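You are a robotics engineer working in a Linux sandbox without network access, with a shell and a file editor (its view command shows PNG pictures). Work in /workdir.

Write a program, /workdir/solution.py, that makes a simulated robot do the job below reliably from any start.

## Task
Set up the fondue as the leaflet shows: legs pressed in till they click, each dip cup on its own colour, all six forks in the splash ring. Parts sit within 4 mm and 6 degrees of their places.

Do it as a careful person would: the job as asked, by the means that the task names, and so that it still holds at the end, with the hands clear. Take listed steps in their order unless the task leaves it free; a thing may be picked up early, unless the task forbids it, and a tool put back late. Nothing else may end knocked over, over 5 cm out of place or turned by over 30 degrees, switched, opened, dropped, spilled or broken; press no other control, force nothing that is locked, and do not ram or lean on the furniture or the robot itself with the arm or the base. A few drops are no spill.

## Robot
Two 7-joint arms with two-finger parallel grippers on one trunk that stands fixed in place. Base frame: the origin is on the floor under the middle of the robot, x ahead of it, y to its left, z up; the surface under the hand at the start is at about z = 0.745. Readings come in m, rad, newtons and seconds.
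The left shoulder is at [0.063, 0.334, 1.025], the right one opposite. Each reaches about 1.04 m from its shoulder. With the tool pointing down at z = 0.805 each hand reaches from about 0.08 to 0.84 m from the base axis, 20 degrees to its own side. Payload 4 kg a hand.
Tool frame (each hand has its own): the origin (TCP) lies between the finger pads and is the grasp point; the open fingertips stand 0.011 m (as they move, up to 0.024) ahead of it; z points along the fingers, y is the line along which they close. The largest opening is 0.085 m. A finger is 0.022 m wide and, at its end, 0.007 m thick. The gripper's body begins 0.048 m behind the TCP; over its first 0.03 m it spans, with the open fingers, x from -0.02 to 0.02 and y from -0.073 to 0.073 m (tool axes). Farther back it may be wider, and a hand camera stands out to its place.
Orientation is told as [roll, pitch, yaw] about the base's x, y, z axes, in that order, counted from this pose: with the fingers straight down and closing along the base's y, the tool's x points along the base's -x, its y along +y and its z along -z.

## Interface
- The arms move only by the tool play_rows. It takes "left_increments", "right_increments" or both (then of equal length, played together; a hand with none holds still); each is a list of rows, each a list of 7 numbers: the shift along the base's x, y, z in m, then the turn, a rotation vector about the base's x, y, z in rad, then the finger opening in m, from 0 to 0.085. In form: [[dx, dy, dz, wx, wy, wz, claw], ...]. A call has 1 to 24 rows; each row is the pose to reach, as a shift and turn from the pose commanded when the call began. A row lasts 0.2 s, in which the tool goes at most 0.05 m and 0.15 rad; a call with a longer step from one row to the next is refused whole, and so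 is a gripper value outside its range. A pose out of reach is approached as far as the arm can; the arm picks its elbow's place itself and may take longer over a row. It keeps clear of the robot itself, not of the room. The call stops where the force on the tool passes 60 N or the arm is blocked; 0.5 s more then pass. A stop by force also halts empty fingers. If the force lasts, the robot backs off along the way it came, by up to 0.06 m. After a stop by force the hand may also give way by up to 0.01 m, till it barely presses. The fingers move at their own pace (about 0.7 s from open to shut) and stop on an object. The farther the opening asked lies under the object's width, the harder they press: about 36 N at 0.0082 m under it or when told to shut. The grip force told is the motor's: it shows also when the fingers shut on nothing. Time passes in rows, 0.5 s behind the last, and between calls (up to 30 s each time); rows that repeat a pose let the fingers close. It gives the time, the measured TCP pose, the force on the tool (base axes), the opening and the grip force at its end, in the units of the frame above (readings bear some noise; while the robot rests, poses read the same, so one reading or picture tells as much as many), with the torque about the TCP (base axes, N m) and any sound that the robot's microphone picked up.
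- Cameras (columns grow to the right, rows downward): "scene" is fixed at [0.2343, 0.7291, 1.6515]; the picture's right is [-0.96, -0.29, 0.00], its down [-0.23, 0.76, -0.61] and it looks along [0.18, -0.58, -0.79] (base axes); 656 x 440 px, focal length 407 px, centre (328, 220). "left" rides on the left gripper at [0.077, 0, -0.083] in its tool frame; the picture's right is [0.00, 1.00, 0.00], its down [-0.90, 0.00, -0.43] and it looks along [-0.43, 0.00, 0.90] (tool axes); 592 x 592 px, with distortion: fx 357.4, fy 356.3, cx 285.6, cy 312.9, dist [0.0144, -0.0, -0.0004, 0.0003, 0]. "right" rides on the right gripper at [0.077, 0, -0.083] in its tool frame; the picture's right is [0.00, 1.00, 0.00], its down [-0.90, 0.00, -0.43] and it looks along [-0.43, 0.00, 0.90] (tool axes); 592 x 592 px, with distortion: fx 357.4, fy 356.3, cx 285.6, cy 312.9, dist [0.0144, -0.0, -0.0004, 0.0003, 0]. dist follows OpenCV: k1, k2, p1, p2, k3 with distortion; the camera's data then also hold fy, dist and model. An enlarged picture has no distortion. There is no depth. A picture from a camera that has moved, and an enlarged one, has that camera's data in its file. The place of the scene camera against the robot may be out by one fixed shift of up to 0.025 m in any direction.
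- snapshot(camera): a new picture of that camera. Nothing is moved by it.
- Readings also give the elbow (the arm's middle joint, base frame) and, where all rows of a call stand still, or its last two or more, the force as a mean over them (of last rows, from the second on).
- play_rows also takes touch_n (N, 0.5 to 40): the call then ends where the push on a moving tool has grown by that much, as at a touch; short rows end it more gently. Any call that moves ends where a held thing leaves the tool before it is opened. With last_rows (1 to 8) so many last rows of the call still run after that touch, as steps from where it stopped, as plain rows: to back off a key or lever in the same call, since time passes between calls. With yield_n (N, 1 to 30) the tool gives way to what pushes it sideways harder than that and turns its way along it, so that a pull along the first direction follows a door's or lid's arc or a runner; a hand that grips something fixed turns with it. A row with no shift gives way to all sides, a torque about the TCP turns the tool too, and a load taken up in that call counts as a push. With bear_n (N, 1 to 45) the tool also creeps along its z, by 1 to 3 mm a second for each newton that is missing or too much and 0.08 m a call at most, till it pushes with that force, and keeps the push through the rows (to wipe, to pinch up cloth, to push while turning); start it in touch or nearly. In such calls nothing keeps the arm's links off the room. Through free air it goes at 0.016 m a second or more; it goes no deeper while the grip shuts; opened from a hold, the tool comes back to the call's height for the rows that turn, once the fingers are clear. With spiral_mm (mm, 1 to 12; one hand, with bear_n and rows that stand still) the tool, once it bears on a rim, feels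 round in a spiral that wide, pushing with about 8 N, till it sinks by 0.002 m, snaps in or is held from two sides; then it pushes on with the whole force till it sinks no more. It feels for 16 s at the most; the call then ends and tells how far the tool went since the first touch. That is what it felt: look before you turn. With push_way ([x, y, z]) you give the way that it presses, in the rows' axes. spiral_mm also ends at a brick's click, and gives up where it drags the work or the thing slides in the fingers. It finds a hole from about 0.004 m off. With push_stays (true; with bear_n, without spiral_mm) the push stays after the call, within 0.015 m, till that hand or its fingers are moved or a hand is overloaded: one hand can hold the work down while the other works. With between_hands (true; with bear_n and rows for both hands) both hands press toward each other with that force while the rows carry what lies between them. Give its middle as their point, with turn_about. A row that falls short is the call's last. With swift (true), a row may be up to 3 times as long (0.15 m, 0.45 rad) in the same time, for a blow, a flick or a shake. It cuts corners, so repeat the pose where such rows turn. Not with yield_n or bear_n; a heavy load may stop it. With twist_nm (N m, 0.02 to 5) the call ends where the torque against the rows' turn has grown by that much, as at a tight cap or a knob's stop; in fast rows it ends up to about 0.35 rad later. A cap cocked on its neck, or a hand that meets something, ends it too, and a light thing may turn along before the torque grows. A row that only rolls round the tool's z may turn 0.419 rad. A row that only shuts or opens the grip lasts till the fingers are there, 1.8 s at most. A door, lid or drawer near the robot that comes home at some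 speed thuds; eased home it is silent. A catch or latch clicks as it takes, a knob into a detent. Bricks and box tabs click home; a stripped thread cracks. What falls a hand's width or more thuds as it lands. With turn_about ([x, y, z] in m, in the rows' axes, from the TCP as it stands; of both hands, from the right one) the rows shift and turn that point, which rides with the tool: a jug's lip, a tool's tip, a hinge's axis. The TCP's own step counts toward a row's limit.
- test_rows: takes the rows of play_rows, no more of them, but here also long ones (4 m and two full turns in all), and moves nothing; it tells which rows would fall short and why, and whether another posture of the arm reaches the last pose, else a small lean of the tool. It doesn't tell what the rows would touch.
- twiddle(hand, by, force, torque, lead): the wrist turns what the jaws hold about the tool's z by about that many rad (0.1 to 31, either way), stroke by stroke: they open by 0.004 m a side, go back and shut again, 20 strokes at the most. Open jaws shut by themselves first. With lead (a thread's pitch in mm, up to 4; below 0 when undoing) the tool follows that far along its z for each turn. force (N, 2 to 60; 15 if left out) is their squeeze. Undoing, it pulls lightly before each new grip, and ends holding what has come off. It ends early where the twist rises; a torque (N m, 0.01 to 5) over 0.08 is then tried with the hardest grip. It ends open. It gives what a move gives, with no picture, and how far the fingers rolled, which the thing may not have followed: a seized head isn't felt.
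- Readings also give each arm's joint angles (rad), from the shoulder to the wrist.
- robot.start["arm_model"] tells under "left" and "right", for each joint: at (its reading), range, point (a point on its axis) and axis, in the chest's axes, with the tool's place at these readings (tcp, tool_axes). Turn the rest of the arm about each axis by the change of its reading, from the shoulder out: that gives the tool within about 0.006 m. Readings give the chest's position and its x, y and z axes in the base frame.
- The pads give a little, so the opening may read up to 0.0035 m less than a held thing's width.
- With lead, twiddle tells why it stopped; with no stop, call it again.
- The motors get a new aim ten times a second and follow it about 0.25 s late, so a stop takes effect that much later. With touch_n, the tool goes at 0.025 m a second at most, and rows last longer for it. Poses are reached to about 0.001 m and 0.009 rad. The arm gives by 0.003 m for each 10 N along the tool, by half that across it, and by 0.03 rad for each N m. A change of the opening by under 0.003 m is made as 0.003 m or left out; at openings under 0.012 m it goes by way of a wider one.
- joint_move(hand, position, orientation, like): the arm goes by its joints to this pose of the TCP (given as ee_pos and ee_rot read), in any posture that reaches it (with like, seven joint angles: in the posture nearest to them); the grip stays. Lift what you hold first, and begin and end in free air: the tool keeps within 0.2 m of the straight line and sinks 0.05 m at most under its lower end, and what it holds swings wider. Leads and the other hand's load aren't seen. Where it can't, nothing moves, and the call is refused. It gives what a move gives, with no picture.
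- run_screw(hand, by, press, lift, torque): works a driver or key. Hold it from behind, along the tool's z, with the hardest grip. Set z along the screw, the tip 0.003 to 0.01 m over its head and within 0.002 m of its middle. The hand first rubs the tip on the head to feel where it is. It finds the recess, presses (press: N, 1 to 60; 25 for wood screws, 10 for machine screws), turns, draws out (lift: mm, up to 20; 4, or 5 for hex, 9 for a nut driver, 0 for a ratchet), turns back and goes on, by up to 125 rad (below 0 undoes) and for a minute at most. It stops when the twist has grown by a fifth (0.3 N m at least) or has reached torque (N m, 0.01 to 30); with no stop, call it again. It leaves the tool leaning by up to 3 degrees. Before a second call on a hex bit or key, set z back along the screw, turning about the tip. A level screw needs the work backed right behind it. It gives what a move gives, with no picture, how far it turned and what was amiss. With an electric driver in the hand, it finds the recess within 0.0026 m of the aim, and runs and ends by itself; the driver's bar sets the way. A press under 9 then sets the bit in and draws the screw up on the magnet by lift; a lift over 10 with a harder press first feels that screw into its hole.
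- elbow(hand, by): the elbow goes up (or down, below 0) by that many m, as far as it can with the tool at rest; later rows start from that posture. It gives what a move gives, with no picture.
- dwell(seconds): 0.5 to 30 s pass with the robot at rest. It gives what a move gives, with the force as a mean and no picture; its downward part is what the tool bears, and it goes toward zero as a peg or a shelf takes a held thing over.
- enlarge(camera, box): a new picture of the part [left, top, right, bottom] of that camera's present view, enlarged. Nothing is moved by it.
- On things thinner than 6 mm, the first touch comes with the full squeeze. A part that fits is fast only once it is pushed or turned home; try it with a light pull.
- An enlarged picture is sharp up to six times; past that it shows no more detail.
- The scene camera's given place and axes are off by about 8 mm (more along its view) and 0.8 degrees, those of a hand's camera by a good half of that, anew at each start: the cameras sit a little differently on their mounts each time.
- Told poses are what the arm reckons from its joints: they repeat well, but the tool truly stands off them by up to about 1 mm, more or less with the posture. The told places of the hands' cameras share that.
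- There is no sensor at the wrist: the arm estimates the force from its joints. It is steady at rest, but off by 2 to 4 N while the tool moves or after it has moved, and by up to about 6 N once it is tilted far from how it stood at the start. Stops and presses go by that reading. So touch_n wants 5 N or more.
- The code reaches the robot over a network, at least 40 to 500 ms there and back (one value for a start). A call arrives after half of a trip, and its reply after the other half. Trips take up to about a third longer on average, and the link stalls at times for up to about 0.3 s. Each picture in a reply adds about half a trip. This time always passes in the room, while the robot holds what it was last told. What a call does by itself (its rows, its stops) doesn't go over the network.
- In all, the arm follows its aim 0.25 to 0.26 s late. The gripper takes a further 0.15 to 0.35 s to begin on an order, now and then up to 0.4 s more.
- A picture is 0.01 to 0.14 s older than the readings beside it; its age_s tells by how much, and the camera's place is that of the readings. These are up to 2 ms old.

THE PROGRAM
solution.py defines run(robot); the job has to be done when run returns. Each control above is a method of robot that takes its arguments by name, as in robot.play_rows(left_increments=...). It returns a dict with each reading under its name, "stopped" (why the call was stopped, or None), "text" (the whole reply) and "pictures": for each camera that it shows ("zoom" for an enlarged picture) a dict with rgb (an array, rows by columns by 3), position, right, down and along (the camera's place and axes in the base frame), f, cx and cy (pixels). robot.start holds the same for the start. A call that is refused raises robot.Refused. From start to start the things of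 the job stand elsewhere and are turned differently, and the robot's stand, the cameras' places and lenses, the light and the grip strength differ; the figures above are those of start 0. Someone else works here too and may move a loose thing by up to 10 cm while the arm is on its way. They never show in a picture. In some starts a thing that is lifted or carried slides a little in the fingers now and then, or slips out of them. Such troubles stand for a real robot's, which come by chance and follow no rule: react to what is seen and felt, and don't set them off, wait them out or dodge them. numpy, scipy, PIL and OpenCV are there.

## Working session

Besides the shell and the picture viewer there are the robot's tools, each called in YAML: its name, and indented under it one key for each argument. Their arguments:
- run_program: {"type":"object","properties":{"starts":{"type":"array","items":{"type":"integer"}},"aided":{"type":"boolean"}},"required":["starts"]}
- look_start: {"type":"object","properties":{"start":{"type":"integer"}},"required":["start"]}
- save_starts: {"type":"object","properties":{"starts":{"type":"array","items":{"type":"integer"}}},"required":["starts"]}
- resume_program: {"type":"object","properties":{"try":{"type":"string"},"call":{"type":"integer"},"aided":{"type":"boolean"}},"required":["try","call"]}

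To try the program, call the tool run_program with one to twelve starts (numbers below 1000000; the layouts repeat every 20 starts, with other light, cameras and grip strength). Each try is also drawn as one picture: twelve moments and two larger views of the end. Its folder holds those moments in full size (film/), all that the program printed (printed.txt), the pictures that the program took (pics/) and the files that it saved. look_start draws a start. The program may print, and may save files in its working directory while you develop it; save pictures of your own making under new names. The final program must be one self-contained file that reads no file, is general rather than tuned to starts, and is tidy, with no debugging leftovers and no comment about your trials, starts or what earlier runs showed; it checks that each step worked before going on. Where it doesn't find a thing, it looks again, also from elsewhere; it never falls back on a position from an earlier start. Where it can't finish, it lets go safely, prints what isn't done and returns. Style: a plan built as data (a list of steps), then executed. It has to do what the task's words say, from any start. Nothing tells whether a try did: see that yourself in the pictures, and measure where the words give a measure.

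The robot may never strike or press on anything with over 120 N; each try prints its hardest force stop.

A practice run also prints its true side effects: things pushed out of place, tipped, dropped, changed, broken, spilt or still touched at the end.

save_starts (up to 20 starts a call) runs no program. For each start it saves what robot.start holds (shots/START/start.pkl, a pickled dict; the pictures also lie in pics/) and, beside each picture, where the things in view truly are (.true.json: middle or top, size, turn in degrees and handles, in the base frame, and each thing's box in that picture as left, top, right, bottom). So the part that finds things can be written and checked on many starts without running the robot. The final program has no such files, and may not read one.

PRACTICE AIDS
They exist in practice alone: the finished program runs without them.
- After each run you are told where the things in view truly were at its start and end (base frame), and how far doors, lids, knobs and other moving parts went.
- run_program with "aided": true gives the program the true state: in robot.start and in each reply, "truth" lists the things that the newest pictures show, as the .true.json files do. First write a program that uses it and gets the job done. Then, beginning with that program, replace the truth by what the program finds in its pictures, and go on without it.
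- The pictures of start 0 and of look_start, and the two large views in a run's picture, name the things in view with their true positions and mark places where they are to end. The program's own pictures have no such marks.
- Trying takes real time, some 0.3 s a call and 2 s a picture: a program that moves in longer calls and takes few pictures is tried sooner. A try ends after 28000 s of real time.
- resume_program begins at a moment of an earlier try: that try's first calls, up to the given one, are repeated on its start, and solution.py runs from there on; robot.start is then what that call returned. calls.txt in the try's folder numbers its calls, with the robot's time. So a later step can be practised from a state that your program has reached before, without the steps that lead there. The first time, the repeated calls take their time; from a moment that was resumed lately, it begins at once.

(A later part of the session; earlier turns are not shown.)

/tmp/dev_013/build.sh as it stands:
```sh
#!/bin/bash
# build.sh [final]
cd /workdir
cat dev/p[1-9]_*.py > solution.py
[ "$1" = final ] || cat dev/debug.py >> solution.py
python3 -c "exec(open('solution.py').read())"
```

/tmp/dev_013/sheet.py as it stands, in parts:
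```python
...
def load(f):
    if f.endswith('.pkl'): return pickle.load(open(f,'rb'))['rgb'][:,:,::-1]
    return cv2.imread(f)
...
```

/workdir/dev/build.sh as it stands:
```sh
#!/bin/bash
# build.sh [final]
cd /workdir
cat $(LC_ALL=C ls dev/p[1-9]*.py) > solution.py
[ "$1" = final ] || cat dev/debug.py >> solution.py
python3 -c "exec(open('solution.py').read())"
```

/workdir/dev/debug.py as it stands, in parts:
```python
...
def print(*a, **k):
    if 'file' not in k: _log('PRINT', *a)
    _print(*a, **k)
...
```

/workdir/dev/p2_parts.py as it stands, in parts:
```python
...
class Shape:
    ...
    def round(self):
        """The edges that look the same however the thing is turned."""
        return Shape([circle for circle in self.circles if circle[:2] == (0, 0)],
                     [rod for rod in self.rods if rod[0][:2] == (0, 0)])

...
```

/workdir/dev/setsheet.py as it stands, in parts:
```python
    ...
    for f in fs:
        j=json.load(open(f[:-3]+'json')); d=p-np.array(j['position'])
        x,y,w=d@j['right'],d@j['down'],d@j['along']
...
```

View /tmp/a.png

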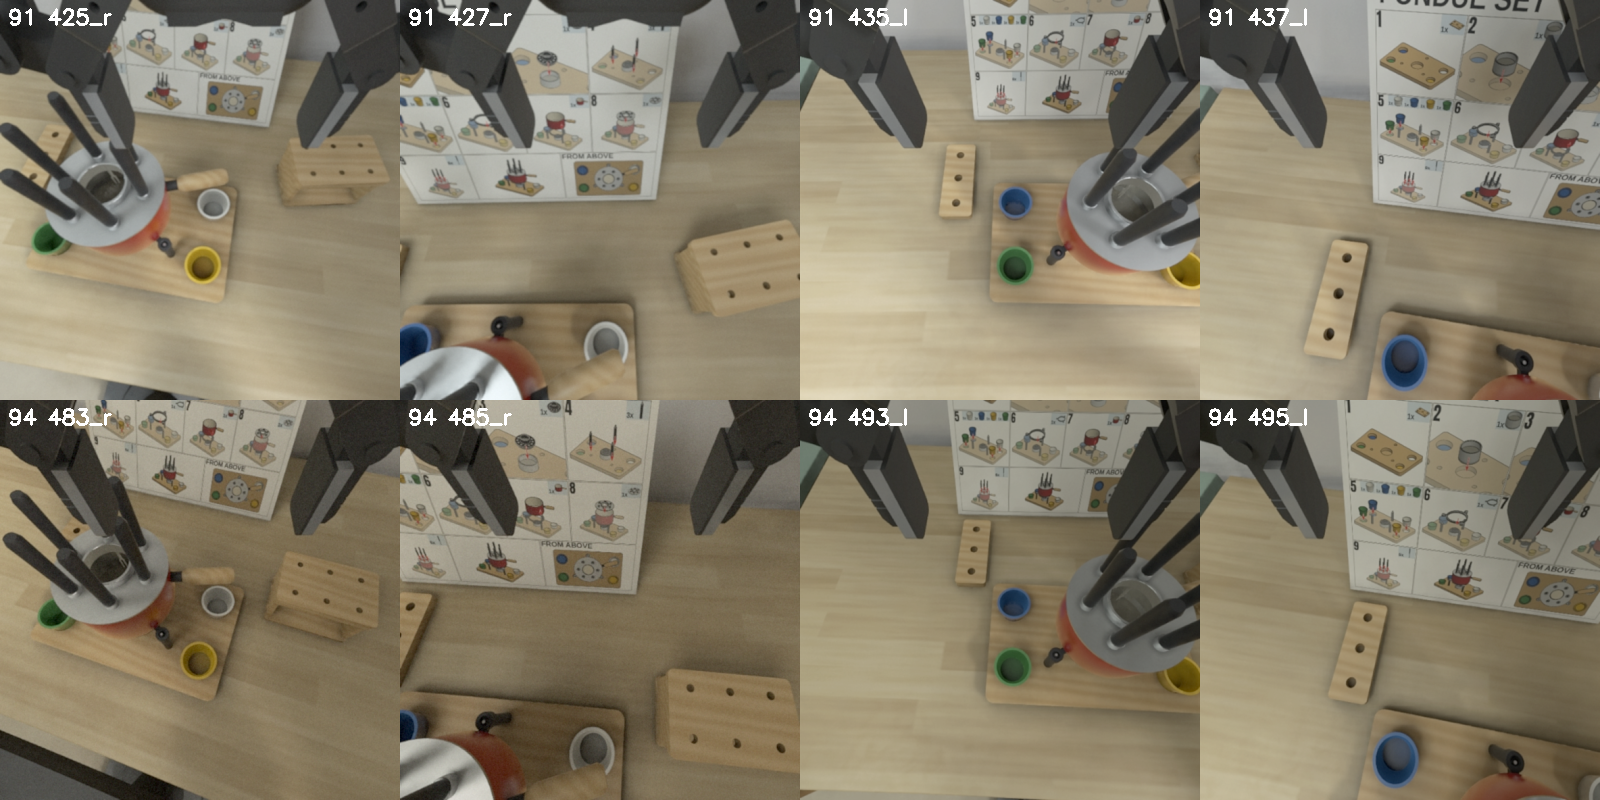

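```bash
cd /workdir && cat > dev/crops.py <<'E'
"""crops.py RUN_startS x,y,z half n1 n2 ...: crops round a point from the numbered pictures."""
import sys,glob,json,cv2,numpy as np
p=np.array([*map(float,sys.argv[2].split(','))]); half=float(sys.argv[3]); ims=[]
for n in sys.argv[4:]:
    f=glob.glob(f'runs/{sys.argv[1]}/pics/{int(n):03d}_*.png')[0]
    j=json.load(open(f[:-3]+'json')); d=p-np.array(j['position'])
    x,y,w=d@j['right'],d@j['down'],d@j['along']
    u,v=j['cx']+j['f']*x/w,j['cy']+j['f']*y/w; k=150/(j['f']*half/w)
    im=cv2.warpAffine(cv2.imread(f),np.array([[-k,0,150+k*u],[0,-k,150+k*v]]),(300,300),flags=cv2.INTER_CUBIC)
    im=(255*(im/255.)**.55).astype(np.uint8)
    ims.append(cv2.putText(im,f.split('/')[-1][:5],(8,24),0,.7,(255,255,255),2))
while len(ims)%5: ims.append(0*ims[0])
cv2.imwrite('/tmp/a.png',np.vstack([np.hstack(ims[i:i+5]) for i in range(0,len(ims),5)]))
E
python3 dev/crops.py 032_start94 0.41,0.08,0.795 0.05 56 76 82 85 88 90 93 117 130 133 136 138 140 163 176
```

```text
(no output)
```

View /tmp/a.png

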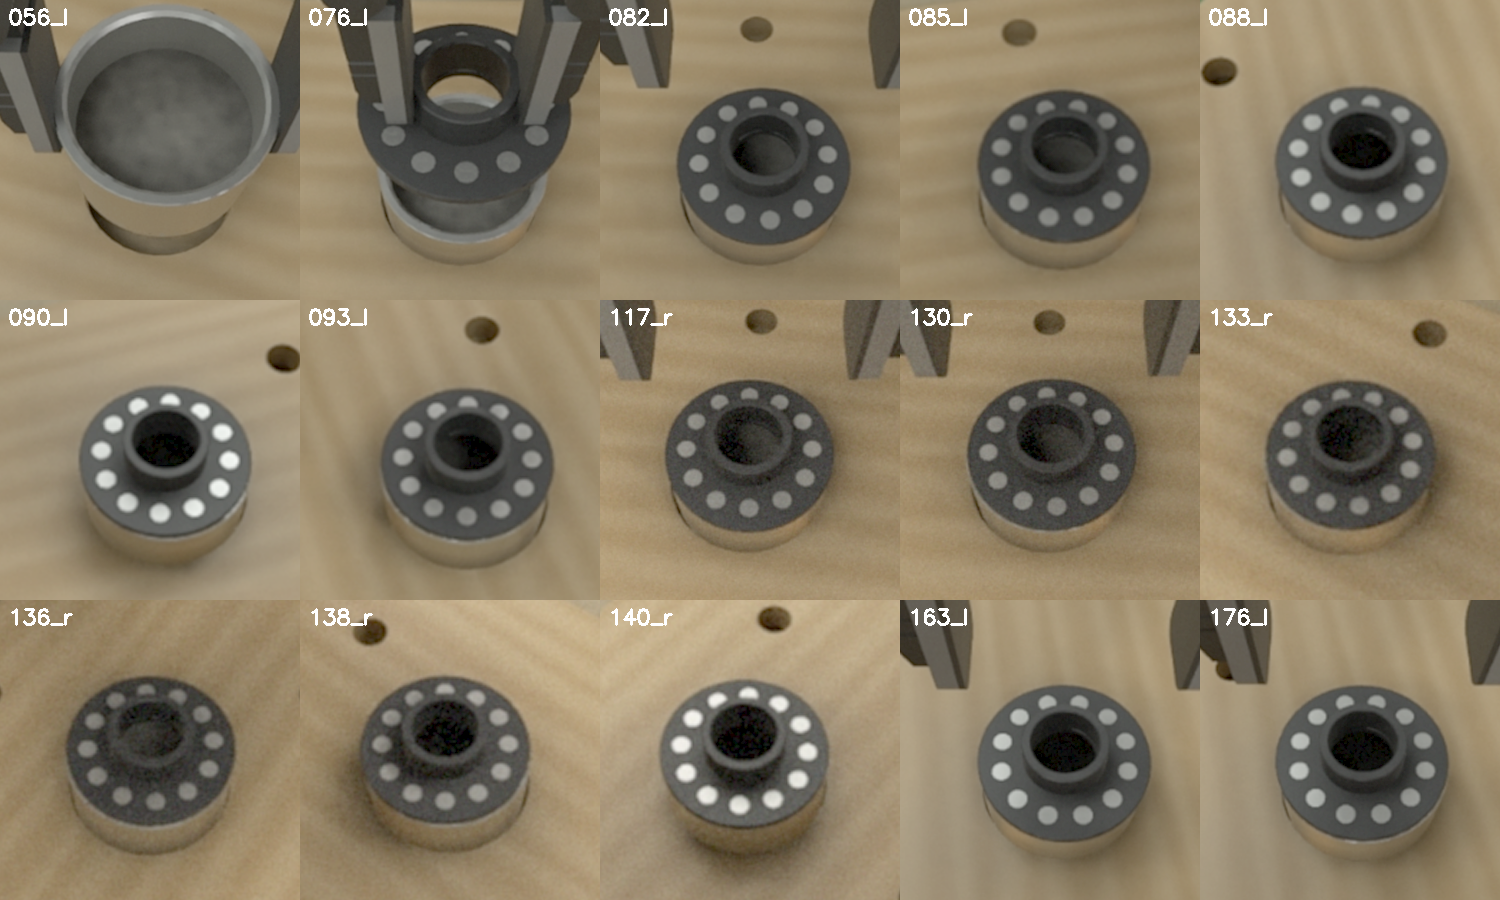

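```bash
cd /workdir && cat > solution.py <<'E'
def run(robot):
    for thing in robot.start.get("truth", []):
        if any(word in str(thing) for word in ("burner", "regulator", "board")):
            print(thing)
E
```

```text
(no output)
```

resume_program:
  try: "runs/032_start94"
  call: 65
  aided: true

```text
start 94: the program ran to its end; ended at 143 s after 0 calls; force stops 0; side effects: none; picture: runs/033_start94/film.png
truly, at the start (base frame, m): fondue board middle [0.41, 0.08, 0.755], turned -90.0 degrees; burner cup middle [0.297, 0.322, 0.762], turned -61.0 degrees; flame regulator middle [0.395, 0.333, 0.756], turned -102.0 degrees; pot ring middle [0.34, 0.481, 0.751], turned 85.0 degrees; fondue pot middle [0.346, -0.235, 0.787], turned -1.0 degrees; splash ring middle [0.59, 0.471, 0.756], turned -141.0 degrees; fondue fork middle [0.49, -0.15, 0.842], turned -90.0 degrees; fondue fork middle [0.49, -0.195, 0.842], turned -90.0 degrees; fondue fork middle [0.49, -0.24, 0.842], turned -90.0 degrees; fondue fork middle [0.54, -0.15, 0.842], turned -90.0 degrees; fondue fork middle [0.54, -0.195, 0.842], turned -90.0 degrees; fondue fork middle [0.54, -0.24, 0.842], turned -90.0 degrees; green dip cup middle [0.594, 0.158, 0.765], turned -167.0 degrees; yellow dip cup middle [0.585, 0.052, 0.765], turned -162.0 degrees; blue dip cup middle [0.256, 0.226, 0.765], turned -75.0 degrees; white dip cup middle [0.632, -0.113, 0.765], turned -67.0 degrees
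truly, at the end (base frame, m): fondue board middle [0.41, 0.08, 0.755], turned -90.0 degrees; burner cup middle [0.41, 0.079, 0.77], turned -90.0 degrees; flame regulator middle [0.41, 0.079, 0.79], turned -146.0 degrees; pot ring middle [0.34, 0.481, 0.751], turned 85.0 degrees; fondue pot middle [0.346, -0.235, 0.787], turned -1.0 degrees; splash ring middle [0.59, 0.471, 0.756], turned -141.0 degrees; fondue fork middle [0.49, -0.15, 0.842], turned -90.0 degrees; fondue fork middle [0.49, -0.195, 0.842], turned -90.0 degrees; fondue fork middle [0.49, -0.24, 0.842], turned -90.0 degrees; fondue fork middle [0.54, -0.15, 0.842], turned -90.0 degrees; fondue fork middle [0.54, -0.195, 0.842], turned -90.0 degrees; fondue fork middle [0.54, -0.24, 0.842], turned -90.0 degrees; green dip cup middle [0.594, 0.158, 0.765], turned -167.0 degrees; yellow dip cup middle [0.585, 0.052, 0.765], turned -162.0 degrees; blue dip cup middle [0.256, 0.226, 0.765], turned -75.0 degrees; white dip cup middle [0.632, -0.113, 0.765], turned -67.0 degrees
{'name': 'fondue board', 'centre': [0.41, 0.08, 0.755], 'size': [0.32, 0.196, 0.021], 'yaw': -90.0, 'tilt': 0, 'foot_top_z': [0.745, 0.766]}
{'name': 'burner cup', 'centre': [0.41, 0.079, 0.77], 'size': [0.058, 0.058, 0.034], 'yaw': -90.0, 'tilt': 0, 'foot_top_z': [0.753, 0.787]}
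{'name': 'flame regulator', 'centre': [0.41, 0.079, 0.79], 'size': [0.058, 0.057, 0.021], 'yaw': -146.0, 'tilt': 0, 'foot_top_z': [0.78, 0.801]}
```

resume_program:
  try: "runs/032_start94"
  call: 147
  aided: true

```text
start 94: the program ran to its end; ended at 318 s after 0 calls; force stops 0; side effects: none; picture: runs/034_start94/film.png
truly, at the start (base frame, m): fondue board middle [0.41, 0.08, 0.755], turned -90.0 degrees; burner cup middle [0.297, 0.322, 0.762], turned -61.0 degrees; flame regulator middle [0.395, 0.333, 0.756], turned -102.0 degrees; pot ring middle [0.34, 0.481, 0.751], turned 85.0 degrees; fondue pot middle [0.346, -0.235, 0.787], turned -1.0 degrees; splash ring middle [0.59, 0.471, 0.756], turned -141.0 degrees; fondue fork middle [0.49, -0.15, 0.842], turned -90.0 degrees; fondue fork middle [0.49, -0.195, 0.842], turned -90.0 degrees; fondue fork middle [0.49, -0.24, 0.842], turned -90.0 degrees; fondue fork middle [0.54, -0.15, 0.842], turned -90.0 degrees; fondue fork middle [0.54, -0.195, 0.842], turned -90.0 degrees; fondue fork middle [0.54, -0.24, 0.842], turned -90.0 degrees; green dip cup middle [0.594, 0.158, 0.765], turned -167.0 degrees; yellow dip cup middle [0.585, 0.052, 0.765], turned -162.0 degrees; blue dip cup middle [0.256, 0.226, 0.765], turned -75.0 degrees; white dip cup middle [0.632, -0.113, 0.765], turned -67.0 degrees
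truly, at the end (base frame, m): fondue board middle [0.41, 0.08, 0.755], turned -90.0 degrees; burner cup middle [0.41, 0.079, 0.77], turned -89.0 degrees; flame regulator middle [0.41, 0.08, 0.79], turned -149.0 degrees; pot ring middle [0.34, 0.481, 0.751], turned 85.0 degrees; fondue pot middle [0.346, -0.235, 0.787], turned -1.0 degrees; splash ring middle [0.59, 0.471, 0.756], turned -141.0 degrees; fondue fork middle [0.49, -0.15, 0.842], turned -90.0 degrees; fondue fork middle [0.49, -0.195, 0.842], turned -90.0 degrees; fondue fork middle [0.49, -0.24, 0.842], turned -90.0 degrees; fondue fork middle [0.54, -0.15, 0.842], turned -90.0 degrees; fondue fork middle [0.54, -0.195, 0.842], turned -90.0 degrees; fondue fork middle [0.54, -0.24, 0.842], turned -90.0 degrees; green dip cup middle [0.594, 0.158, 0.765], turned -167.0 degrees; yellow dip cup middle [0.585, 0.052, 0.765], turned -162.0 degrees; blue dip cup middle [0.256, 0.226, 0.765], turned -75.0 degrees; white dip cup middle [0.632, -0.113, 0.765], turned -67.0 degrees
{'name': 'fondue board', 'centre': [0.41, 0.08, 0.755], 'size': [0.32, 0.196, 0.021], 'yaw': -90.0, 'tilt': 0, 'foot_top_z': [0.745, 0.766]}
{'name': 'burner cup', 'centre': [0.41, 0.079, 0.77], 'size': [0.058, 0.058, 0.034], 'yaw': -89.0, 'tilt': 0, 'foot_top_z': [0.753, 0.787]}
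{'name': 'flame regulator', 'centre': [0.41, 0.08, 0.79], 'size': [0.058, 0.057, 0.021], 'yaw': -149.0, 'tilt': 0, 'foot_top_z': [0.78, 0.801]}
```

```bash
cd /workdir && dev/build.sh final && md5sum solution.py keep/solution_032.py; cat dev/p5_find.py; sed -n 1,40p dev/det.py
```

```text
0a69c04c6b12582e9ff1c95d9f32c119  solution.py
0a69c04c6b12582e9ff1c95d9f32c119  keep/solution_032.py


# ---------------------------------------------------------------- finding things

SURE = 0.35
AHEAD = (0.15, 0.85, -0.45, 0.55)
ON_TABLE = (3 * MM, 3 * MM, 1e-5, 1e-5, 1e-5, 0.03)
ANY_WAY = (4 * MM, 4 * MM, 6 * MM, 0.012, 0.012, 0.02)
TINTS = {"white": (-0.15, 0.27), "blue": (-0.45, 0.65), "yellow": (0.05, -0.55), "green": (-0.52, -0.14)}
WIDE_REACHES = (3 * MM, 2 * MM, 1.5 * MM, 1 * MM, 0.7 * MM, 0.5 * MM)

# An obstacle from above: a rectangle that is widened all round by the radius, and the height of its top.
Footprint = namedtuple("Footprint", "x y yaw half_length half_width radius top")


@dataclass(eq=False)
class Thing:
    kind: Kind
    pose: np.ndarray
    colour: str = ""
    sureness: float = 1.0

    @property
    def sort(self):
        return self.kind, self.colour

    @property
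    def middle(self):
        return (self.pose @ self.kind.middle)[:3, 3]

    @property
    def fallen(self):
        return tilt_of(self.pose) > 10 * DEG

    def blocks(self):
        return [carry(self.pose, block) for block in self.kind.blocks()]

    def blocks_before(self, points, eye):
        """Those of its blocks that stand between the eye and some of the points."""
        x, y, z = carry(inverse(self.pose), np.linspace(points, eye, 100)).transpose(2, 0, 1) / MM
        return [block for block, (cx, cy, radius, bottom, top) in zip(self.blocks(), self.kind.bulk)
                if ((np.hypot(x - cx, y - cy) < radius - 1.5) & (bottom + 1.5 < z) & (z < top - 1.5)).any()]

    def footprints(self):
        bearing, slant = np.arctan2(self.pose[1, 2], self.pose[0, 2]), np.sin(tilt_of(self.pose))
        for x, y, radius, bottom, top in MM * np.array(self.kind.bulk).reshape(-1, 5):
            ends = carry(self.pose, [(x, y, bottom), (x, y, top)])
            yield Footprint(*ends[:, :2].mean(0), bearing, slant * (top - bottom) / 2, 0, radius,
                            ends[:, 2].max() + slant * radius)


def apparent_board(view, guess):
    """Where the board seems to stand in a view whose camera may sit some millimetres off."""
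    pose, _ = best_near([view], BOARD.shape, guess, (15 * MM, 15 * MM, 12 * MM, 0, 0, 0.03),
                        (3 * MM, 3 * MM, 4 * MM, 1, 1, 0.015))
    return fit([view], BOARD.shape, pose, ANY_WAY, reaches=WIDE_REACHES)


def find_board(view):
    """The board's pose, from any two of its cup hollows; None if the view does not show it."""
    places = [pose[:2, 3] for pose in likely_places([view], HOLLOW, AHEAD, TABLE, 16)]
    guesses = []
    for (first, second), (seat, other) in product(permutations(places, 2), permutations(MM * np.array(CUP_SEATS), 2)):
        if abs(np.linalg.norm(second - first) / np.linalg.norm(other - seat) - 1) < 0.07:
            yaw = np.arctan2(*(second - first)[::-1]) - np.arctan2(*(other - seat)[::-1])
            guesses.append(upright(*(first + second) / 2, TABLE, yaw) @ upright(*-(seat + other) / 2, 0))
    if not guesses:
        return None
    best = guesses[matches([view], BOARD.shape, np.array(guesses), 3 * MM).argmax()]
    pose, support = apparent_board(view, best)
    ways_round = np.array([pose, pose @ upright(0, 0, 0, np.pi)])
    pose = ways_round[matches([view], BOARD.shape, ways_round, 0.7 * MM, 1.0).argmax()]
    return upright(*pose[:2, 3], TABLE, yaw_of(pose)) if support > 0.5 else None


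def calibrate(views, board):
    """The camera's true place on the hand and the board's pose, from views of the board."""
    outline = BOARD.shape.outline(UP, 0.3)[0][0]
    sights = []
    for view in views:
        pose, support = apparent_board(view, board)
        pixels = view.project(outline, pose)
        shown = view.shows(pixels)
        if support > 0.5 and shown.mean() > 0.3:
            sights.append((view, outline[shown], pixels[shown]))
    if len(sights) < 3:
        raise Failed("the board showed in too few views to calibrate the camera")
    spread = np.array([5 * MM, 5 * MM, 8 * MM, 0.01, 0.01, 0.01, 0.05, 0.05, 0.2])

    def solved(x):
        return CAMERA @ frame(x[:3], turn(x[3:6])), board @ upright(*x[6:8], 0, x[8])

    def misses(x):
        mount, pose = solved(x)
        return np.concatenate([x / spread] + [
            (view.project(points, view.camera @ inverse(view.tool @ mount) @ pose) - pixels).ravel() / 2
            for view, points, pixels in sights])

    return solved(least_squares(misses, np.zeros(9), x_scale=spread, loss="soft_l1").x)


def find_leaflet(views, board):
    beyond = upright(board[0, 3] + 0.33, board[1, 3] + 0.02, TABLE)
    pose, _ = best_near(views, LEAFLET, beyond, (0.12, 0.15, 0, 0, 0, 0.1), (6 * MM, 10 * MM, 1, 1, 1, 0.025))
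    return fit(views, LEAFLET, pose, ON_TABLE, reaches=(5 * MM, *WIDE_REACHES[:3]))[0]


def wood_round(place):
    return np.array([(*(place[:2] + spot), TABLE) for far in (0.05, 0.08, 0.11) for spot in around(24, far)])


def tint(views, pose, radius, height):
    """The colour on a circle (mm) against the wood round about: redness, blueness and lightness."""
    circle = carry(pose, MM * np.array([(x, y, height) for x, y in around(24, radius)]))
    samples = [(view.colours(circle), view.colours(wood_round(pose[:3, 3]))) for view in views]
    ratios = [np.log((np.median(own, 0) + 4) / (np.median(beside, 0) + 4))
              for own, beside in samples if len(own) > 12 and len(beside) > 24]
    red, green, blue = np.median(ratios, 0) if ratios else (0, 0, 0)
    return np.array([red - green, blue - green, green])


def colour_of(shade):
    return min(TINTS, key=lambda name: np.linalg.norm(shade[:2] - TINTS[name]))


def agreement(views, shape, pose, slack=0.5 * MM):
    """How well the edges in sight agree with the shape, and how many times over it is in sight."""
    score, share = np.sum([view.match(shape, pose[None], slack, 1.0) for view in views], 0)[:, 0]
    return score / max(share, 0.05), share


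def sureness_of(views, kind, pose, support):
    """From 0 to 1: how plainly the views show the part at this pose."""
    quality, share = agreement(views, kind.shape, pose)
    return (support + quality * min(1, share / 0.6)) / 2


def turned_so(views, kind, pose):
    """Whether the views show the part turned about its axis as the pose says."""
    return not kind.folds or matches(views, kind.shape.marks, pose[None], MM, 1.0)[0] > FAINT_MARKS


def locate(views, kind, pose, span, twist=0.0):
    """Find a standing part within span (m) and twist (rad) of a pose. Gives its pose and how sure that is."""
    step = max(span / 6, 0.5 * MM)
    pose, _ = slide_to(views, kind.shape.round if twist > 0.2 else kind.shape, pose, span, step)
    if kind.folds and twist:
        pose = turn_to(views, kind, pose, min(twist, np.pi / kind.folds), MM)
    pose, support = fit(views, kind.shape, pose, ON_TABLE[:5] + (0.03 if kind.folds else 1e-5,))
    return pose, sureness_of(views, kind, pose, support)


def recognise(views, wanted, box, known):
    """The wanted parts (how many of each sort) that stand in the box, apart from the known things."""
    guesses = []
    for kind, count in Counter(kind for kind, _ in wanted.elements()).items():
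        for pose in likely_places(views, kind.shape.round, box, TABLE + kind.level * MM, count + 8):
            seeing = [view for view in views if view.match(kind.shape, pose[None], MM)[1][0] > 0.3]
            if seeing:
                pose, sureness = locate(seeing, kind, pose, 3 * MM, np.pi)
                sureness *= 1 if len(seeing) > 1 else 0.65
                shade = tint(seeing, pose, *kind.skin)
                if sureness > SURE and turned_so(seeing, kind, pose) and (shade[2] < -0.6 or not kind.dark):
                    guesses.append(Thing(kind, pose, colour_of(shade) if kind is CUP else "", sureness))
    found = []
    for thing in sorted(guesses, key=lambda thing: -thing.sureness):
        apart = all(gap(thing.pose, other.pose) > thing.kind.core + other.kind.core - 4 * MM for other in found + known)
        if apart and sum(other.sort == thing.sort for other in found) < wanted[thing.sort]:
            found.append(thing)
    return found
import pickle,time,json,sys,glob; sys.path.insert(0,'dev')
for f in('p1_base','p2_parts','p3_see','p4_arm','p5_find','p5b_stray','p6_room'): exec(open(f'dev/{f}.py').read())
np.set_printoptions(suppress=True,precision=2,linewidth=200)
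def truth(s):
    T={}
    for f in glob.glob(f'shots/{s%20}/pics/*.true.json'):
        for t in json.load(open(f))['things']: T[t['name'],tuple(t['centre'])]=t
    return list(T.values())
def views_of(f):
    d=pickle.load(open(f,'rb'))
    return [View(p,t,d[a]['mount'],.085) for a in d for p,t in d[a]['views']],d['left']['board']
KN={'burner':BURNER,'reg':REGULATOR,'leg':LEG,'cup':CUP,'ring':POT_RING,'pot':POT,'splash':SPLASH_RING,'fork':FORK}
def near(T,p):
    t=min(T,key=lambda t:np.hypot(*(np.array(t['centre'][:2])-p[:2,3]))); return t['name'][:12],round(1e3*np.hypot(*(np.array(t['centre'][:2])-p[:2,3]))),t['yaw']
def lv(run,n):
    p,tool,mount,w=pickle.load(open(f'runs/{run}/v{n:03d}.pkl','rb')); p['rgb']=cv2.imdecode(p['rgb'],1); v=View(p,tool,mount,w); v.n=n; return v
def first(run): return [lv(run,n) for n in (*range(8,14),*range(20,26))]
def up(x,y,z,yaw=0): return upright(x*MM,y*MM,z*MM,yaw*DEG)
def pic(v,items=(),crop=None,size=592,gain=.65):
    """crop: world points to frame"""
    im=np.clip(255*(np.clip(v.image,0,255)/255)**gain,0,255); im[v.clear<1]*=(1,.88,1.); im=np.ascontiguousarray(im.astype(np.uint8)[:,:,::-1])
    lo,k=np.zeros(2),size/v.size[0]
    if crop is not None:
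        U=v.project(crop); s=np.ptp(U,axis=0).max()+30; lo=(U.max(0)+U.min(0))/2-s/2; k=size/s
    im=cv2.warpAffine(im,np.array([[k,0,-k*lo[0]],[0,k,-k*lo[1]]]),(size,size),flags=cv2.INTER_CUBIC)
    for i,(s,p) in enumerate(items):
        U=v.project(s.outline(carry(inverse(p),v.camera[:3,3]))[0][0],p)
        for u in (U[v.shows(U)]-lo)*k: cv2.circle(im,tuple((u*16).astype(int)),14,[(0,255,0),(255,0,255),(255,255,0)][i%3],-1,cv2.LINE_AA,4)
    return im
def save(ims,cols=3,size=592,out='/tmp/a.png'):
    import sheet; sheet.sheet(ims,out,cols,1,1,size)
```

```bash
cd /workdir && sed -n 28,62p runs/032_start90/calls.txt | awk '{printf "%s:%s:%s ", $1,$2,substr($4,1,4)}'; echo; ls runs/032_start90/pics | grep png | sed -n 12,34p | tr '\n' ' '; python3 - <<'E'
import glob,json,numpy as np
for s,p in ((90,(0.393,0.2)),(87,(0.678,-0.001))):
    print('\n',s)
    for f in sorted(glob.glob(f'runs/032_start{s}/pics/*.json')):
        j=json.load(open(f)); c=np.array(j['position'])
        if 'zoom' not in f and c[2]<0.99 and np.hypot(*(c[:2]-p))<0.2: print(f.split('/')[-1][:5],np.round(c,2),end=' | ')
E
```

```text
28:54.7:join 29:54.8:snap 30:57.9:join 31:58.0:snap 32:87.1:join 33:88.4:play 34:91.9:join 35:92.7:play 36:92.8:snap 37:96.0:play 38:97.8:play 39:99.6:play 40:100.6:play 41:101.8:play 42:104.9:join 43:105.0:snap 44:108.4:join 45:108.5:snap 46:110.5:join 47:110.6:snap 48:113.7:join 49:113.8:snap 50:115.8:join 51:119.0:join 52:119.1:snap 53:122.2:join 54:122.3:snap 55:124.2:join 56:124.3:snap 57:127.5:join 58:127.6:snap 59:136.7:join 60:137.9:play 61:140.9:join 62:141.8:play 
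030_right.png 032_right.png 034_right.png 037_right.png 040_right.png 047_left.png 056_left.png 058_left.png 061_left.png 063_left.png 067_right.png 069_right.png 071_right.png 074_right.png 080_left.png 089_left.png 094_left.png 100_left.png 108_left.png 114_left.png 118_left.png 125_left.png 126_zoom.png 
 90
047_l [0.32 0.18 0.92] | 080_l [0.42 0.16 0.92] | 194_r [0.29 0.09 0.93] | 202_r [0.5  0.13 0.92] | 207_r [0.5  0.13 0.93] | 237_r [0.43 0.16 0.92] | 242_r [0.43 0.16 0.94] | 248_l [0.53 0.32 0.9 ] | 
 87
111_l [0.57 0.12 0.98] | 167_r [0.6  0.02 0.93] | 197_l [ 0.68 -0.14  0.94] | 205_l [0.49 0.03 0.93] | 211_l [0.49 0.03 0.95] | 215_l [0.72 0.11 0.93] | 235_r [ 0.6  -0.13  0.93] | 
```

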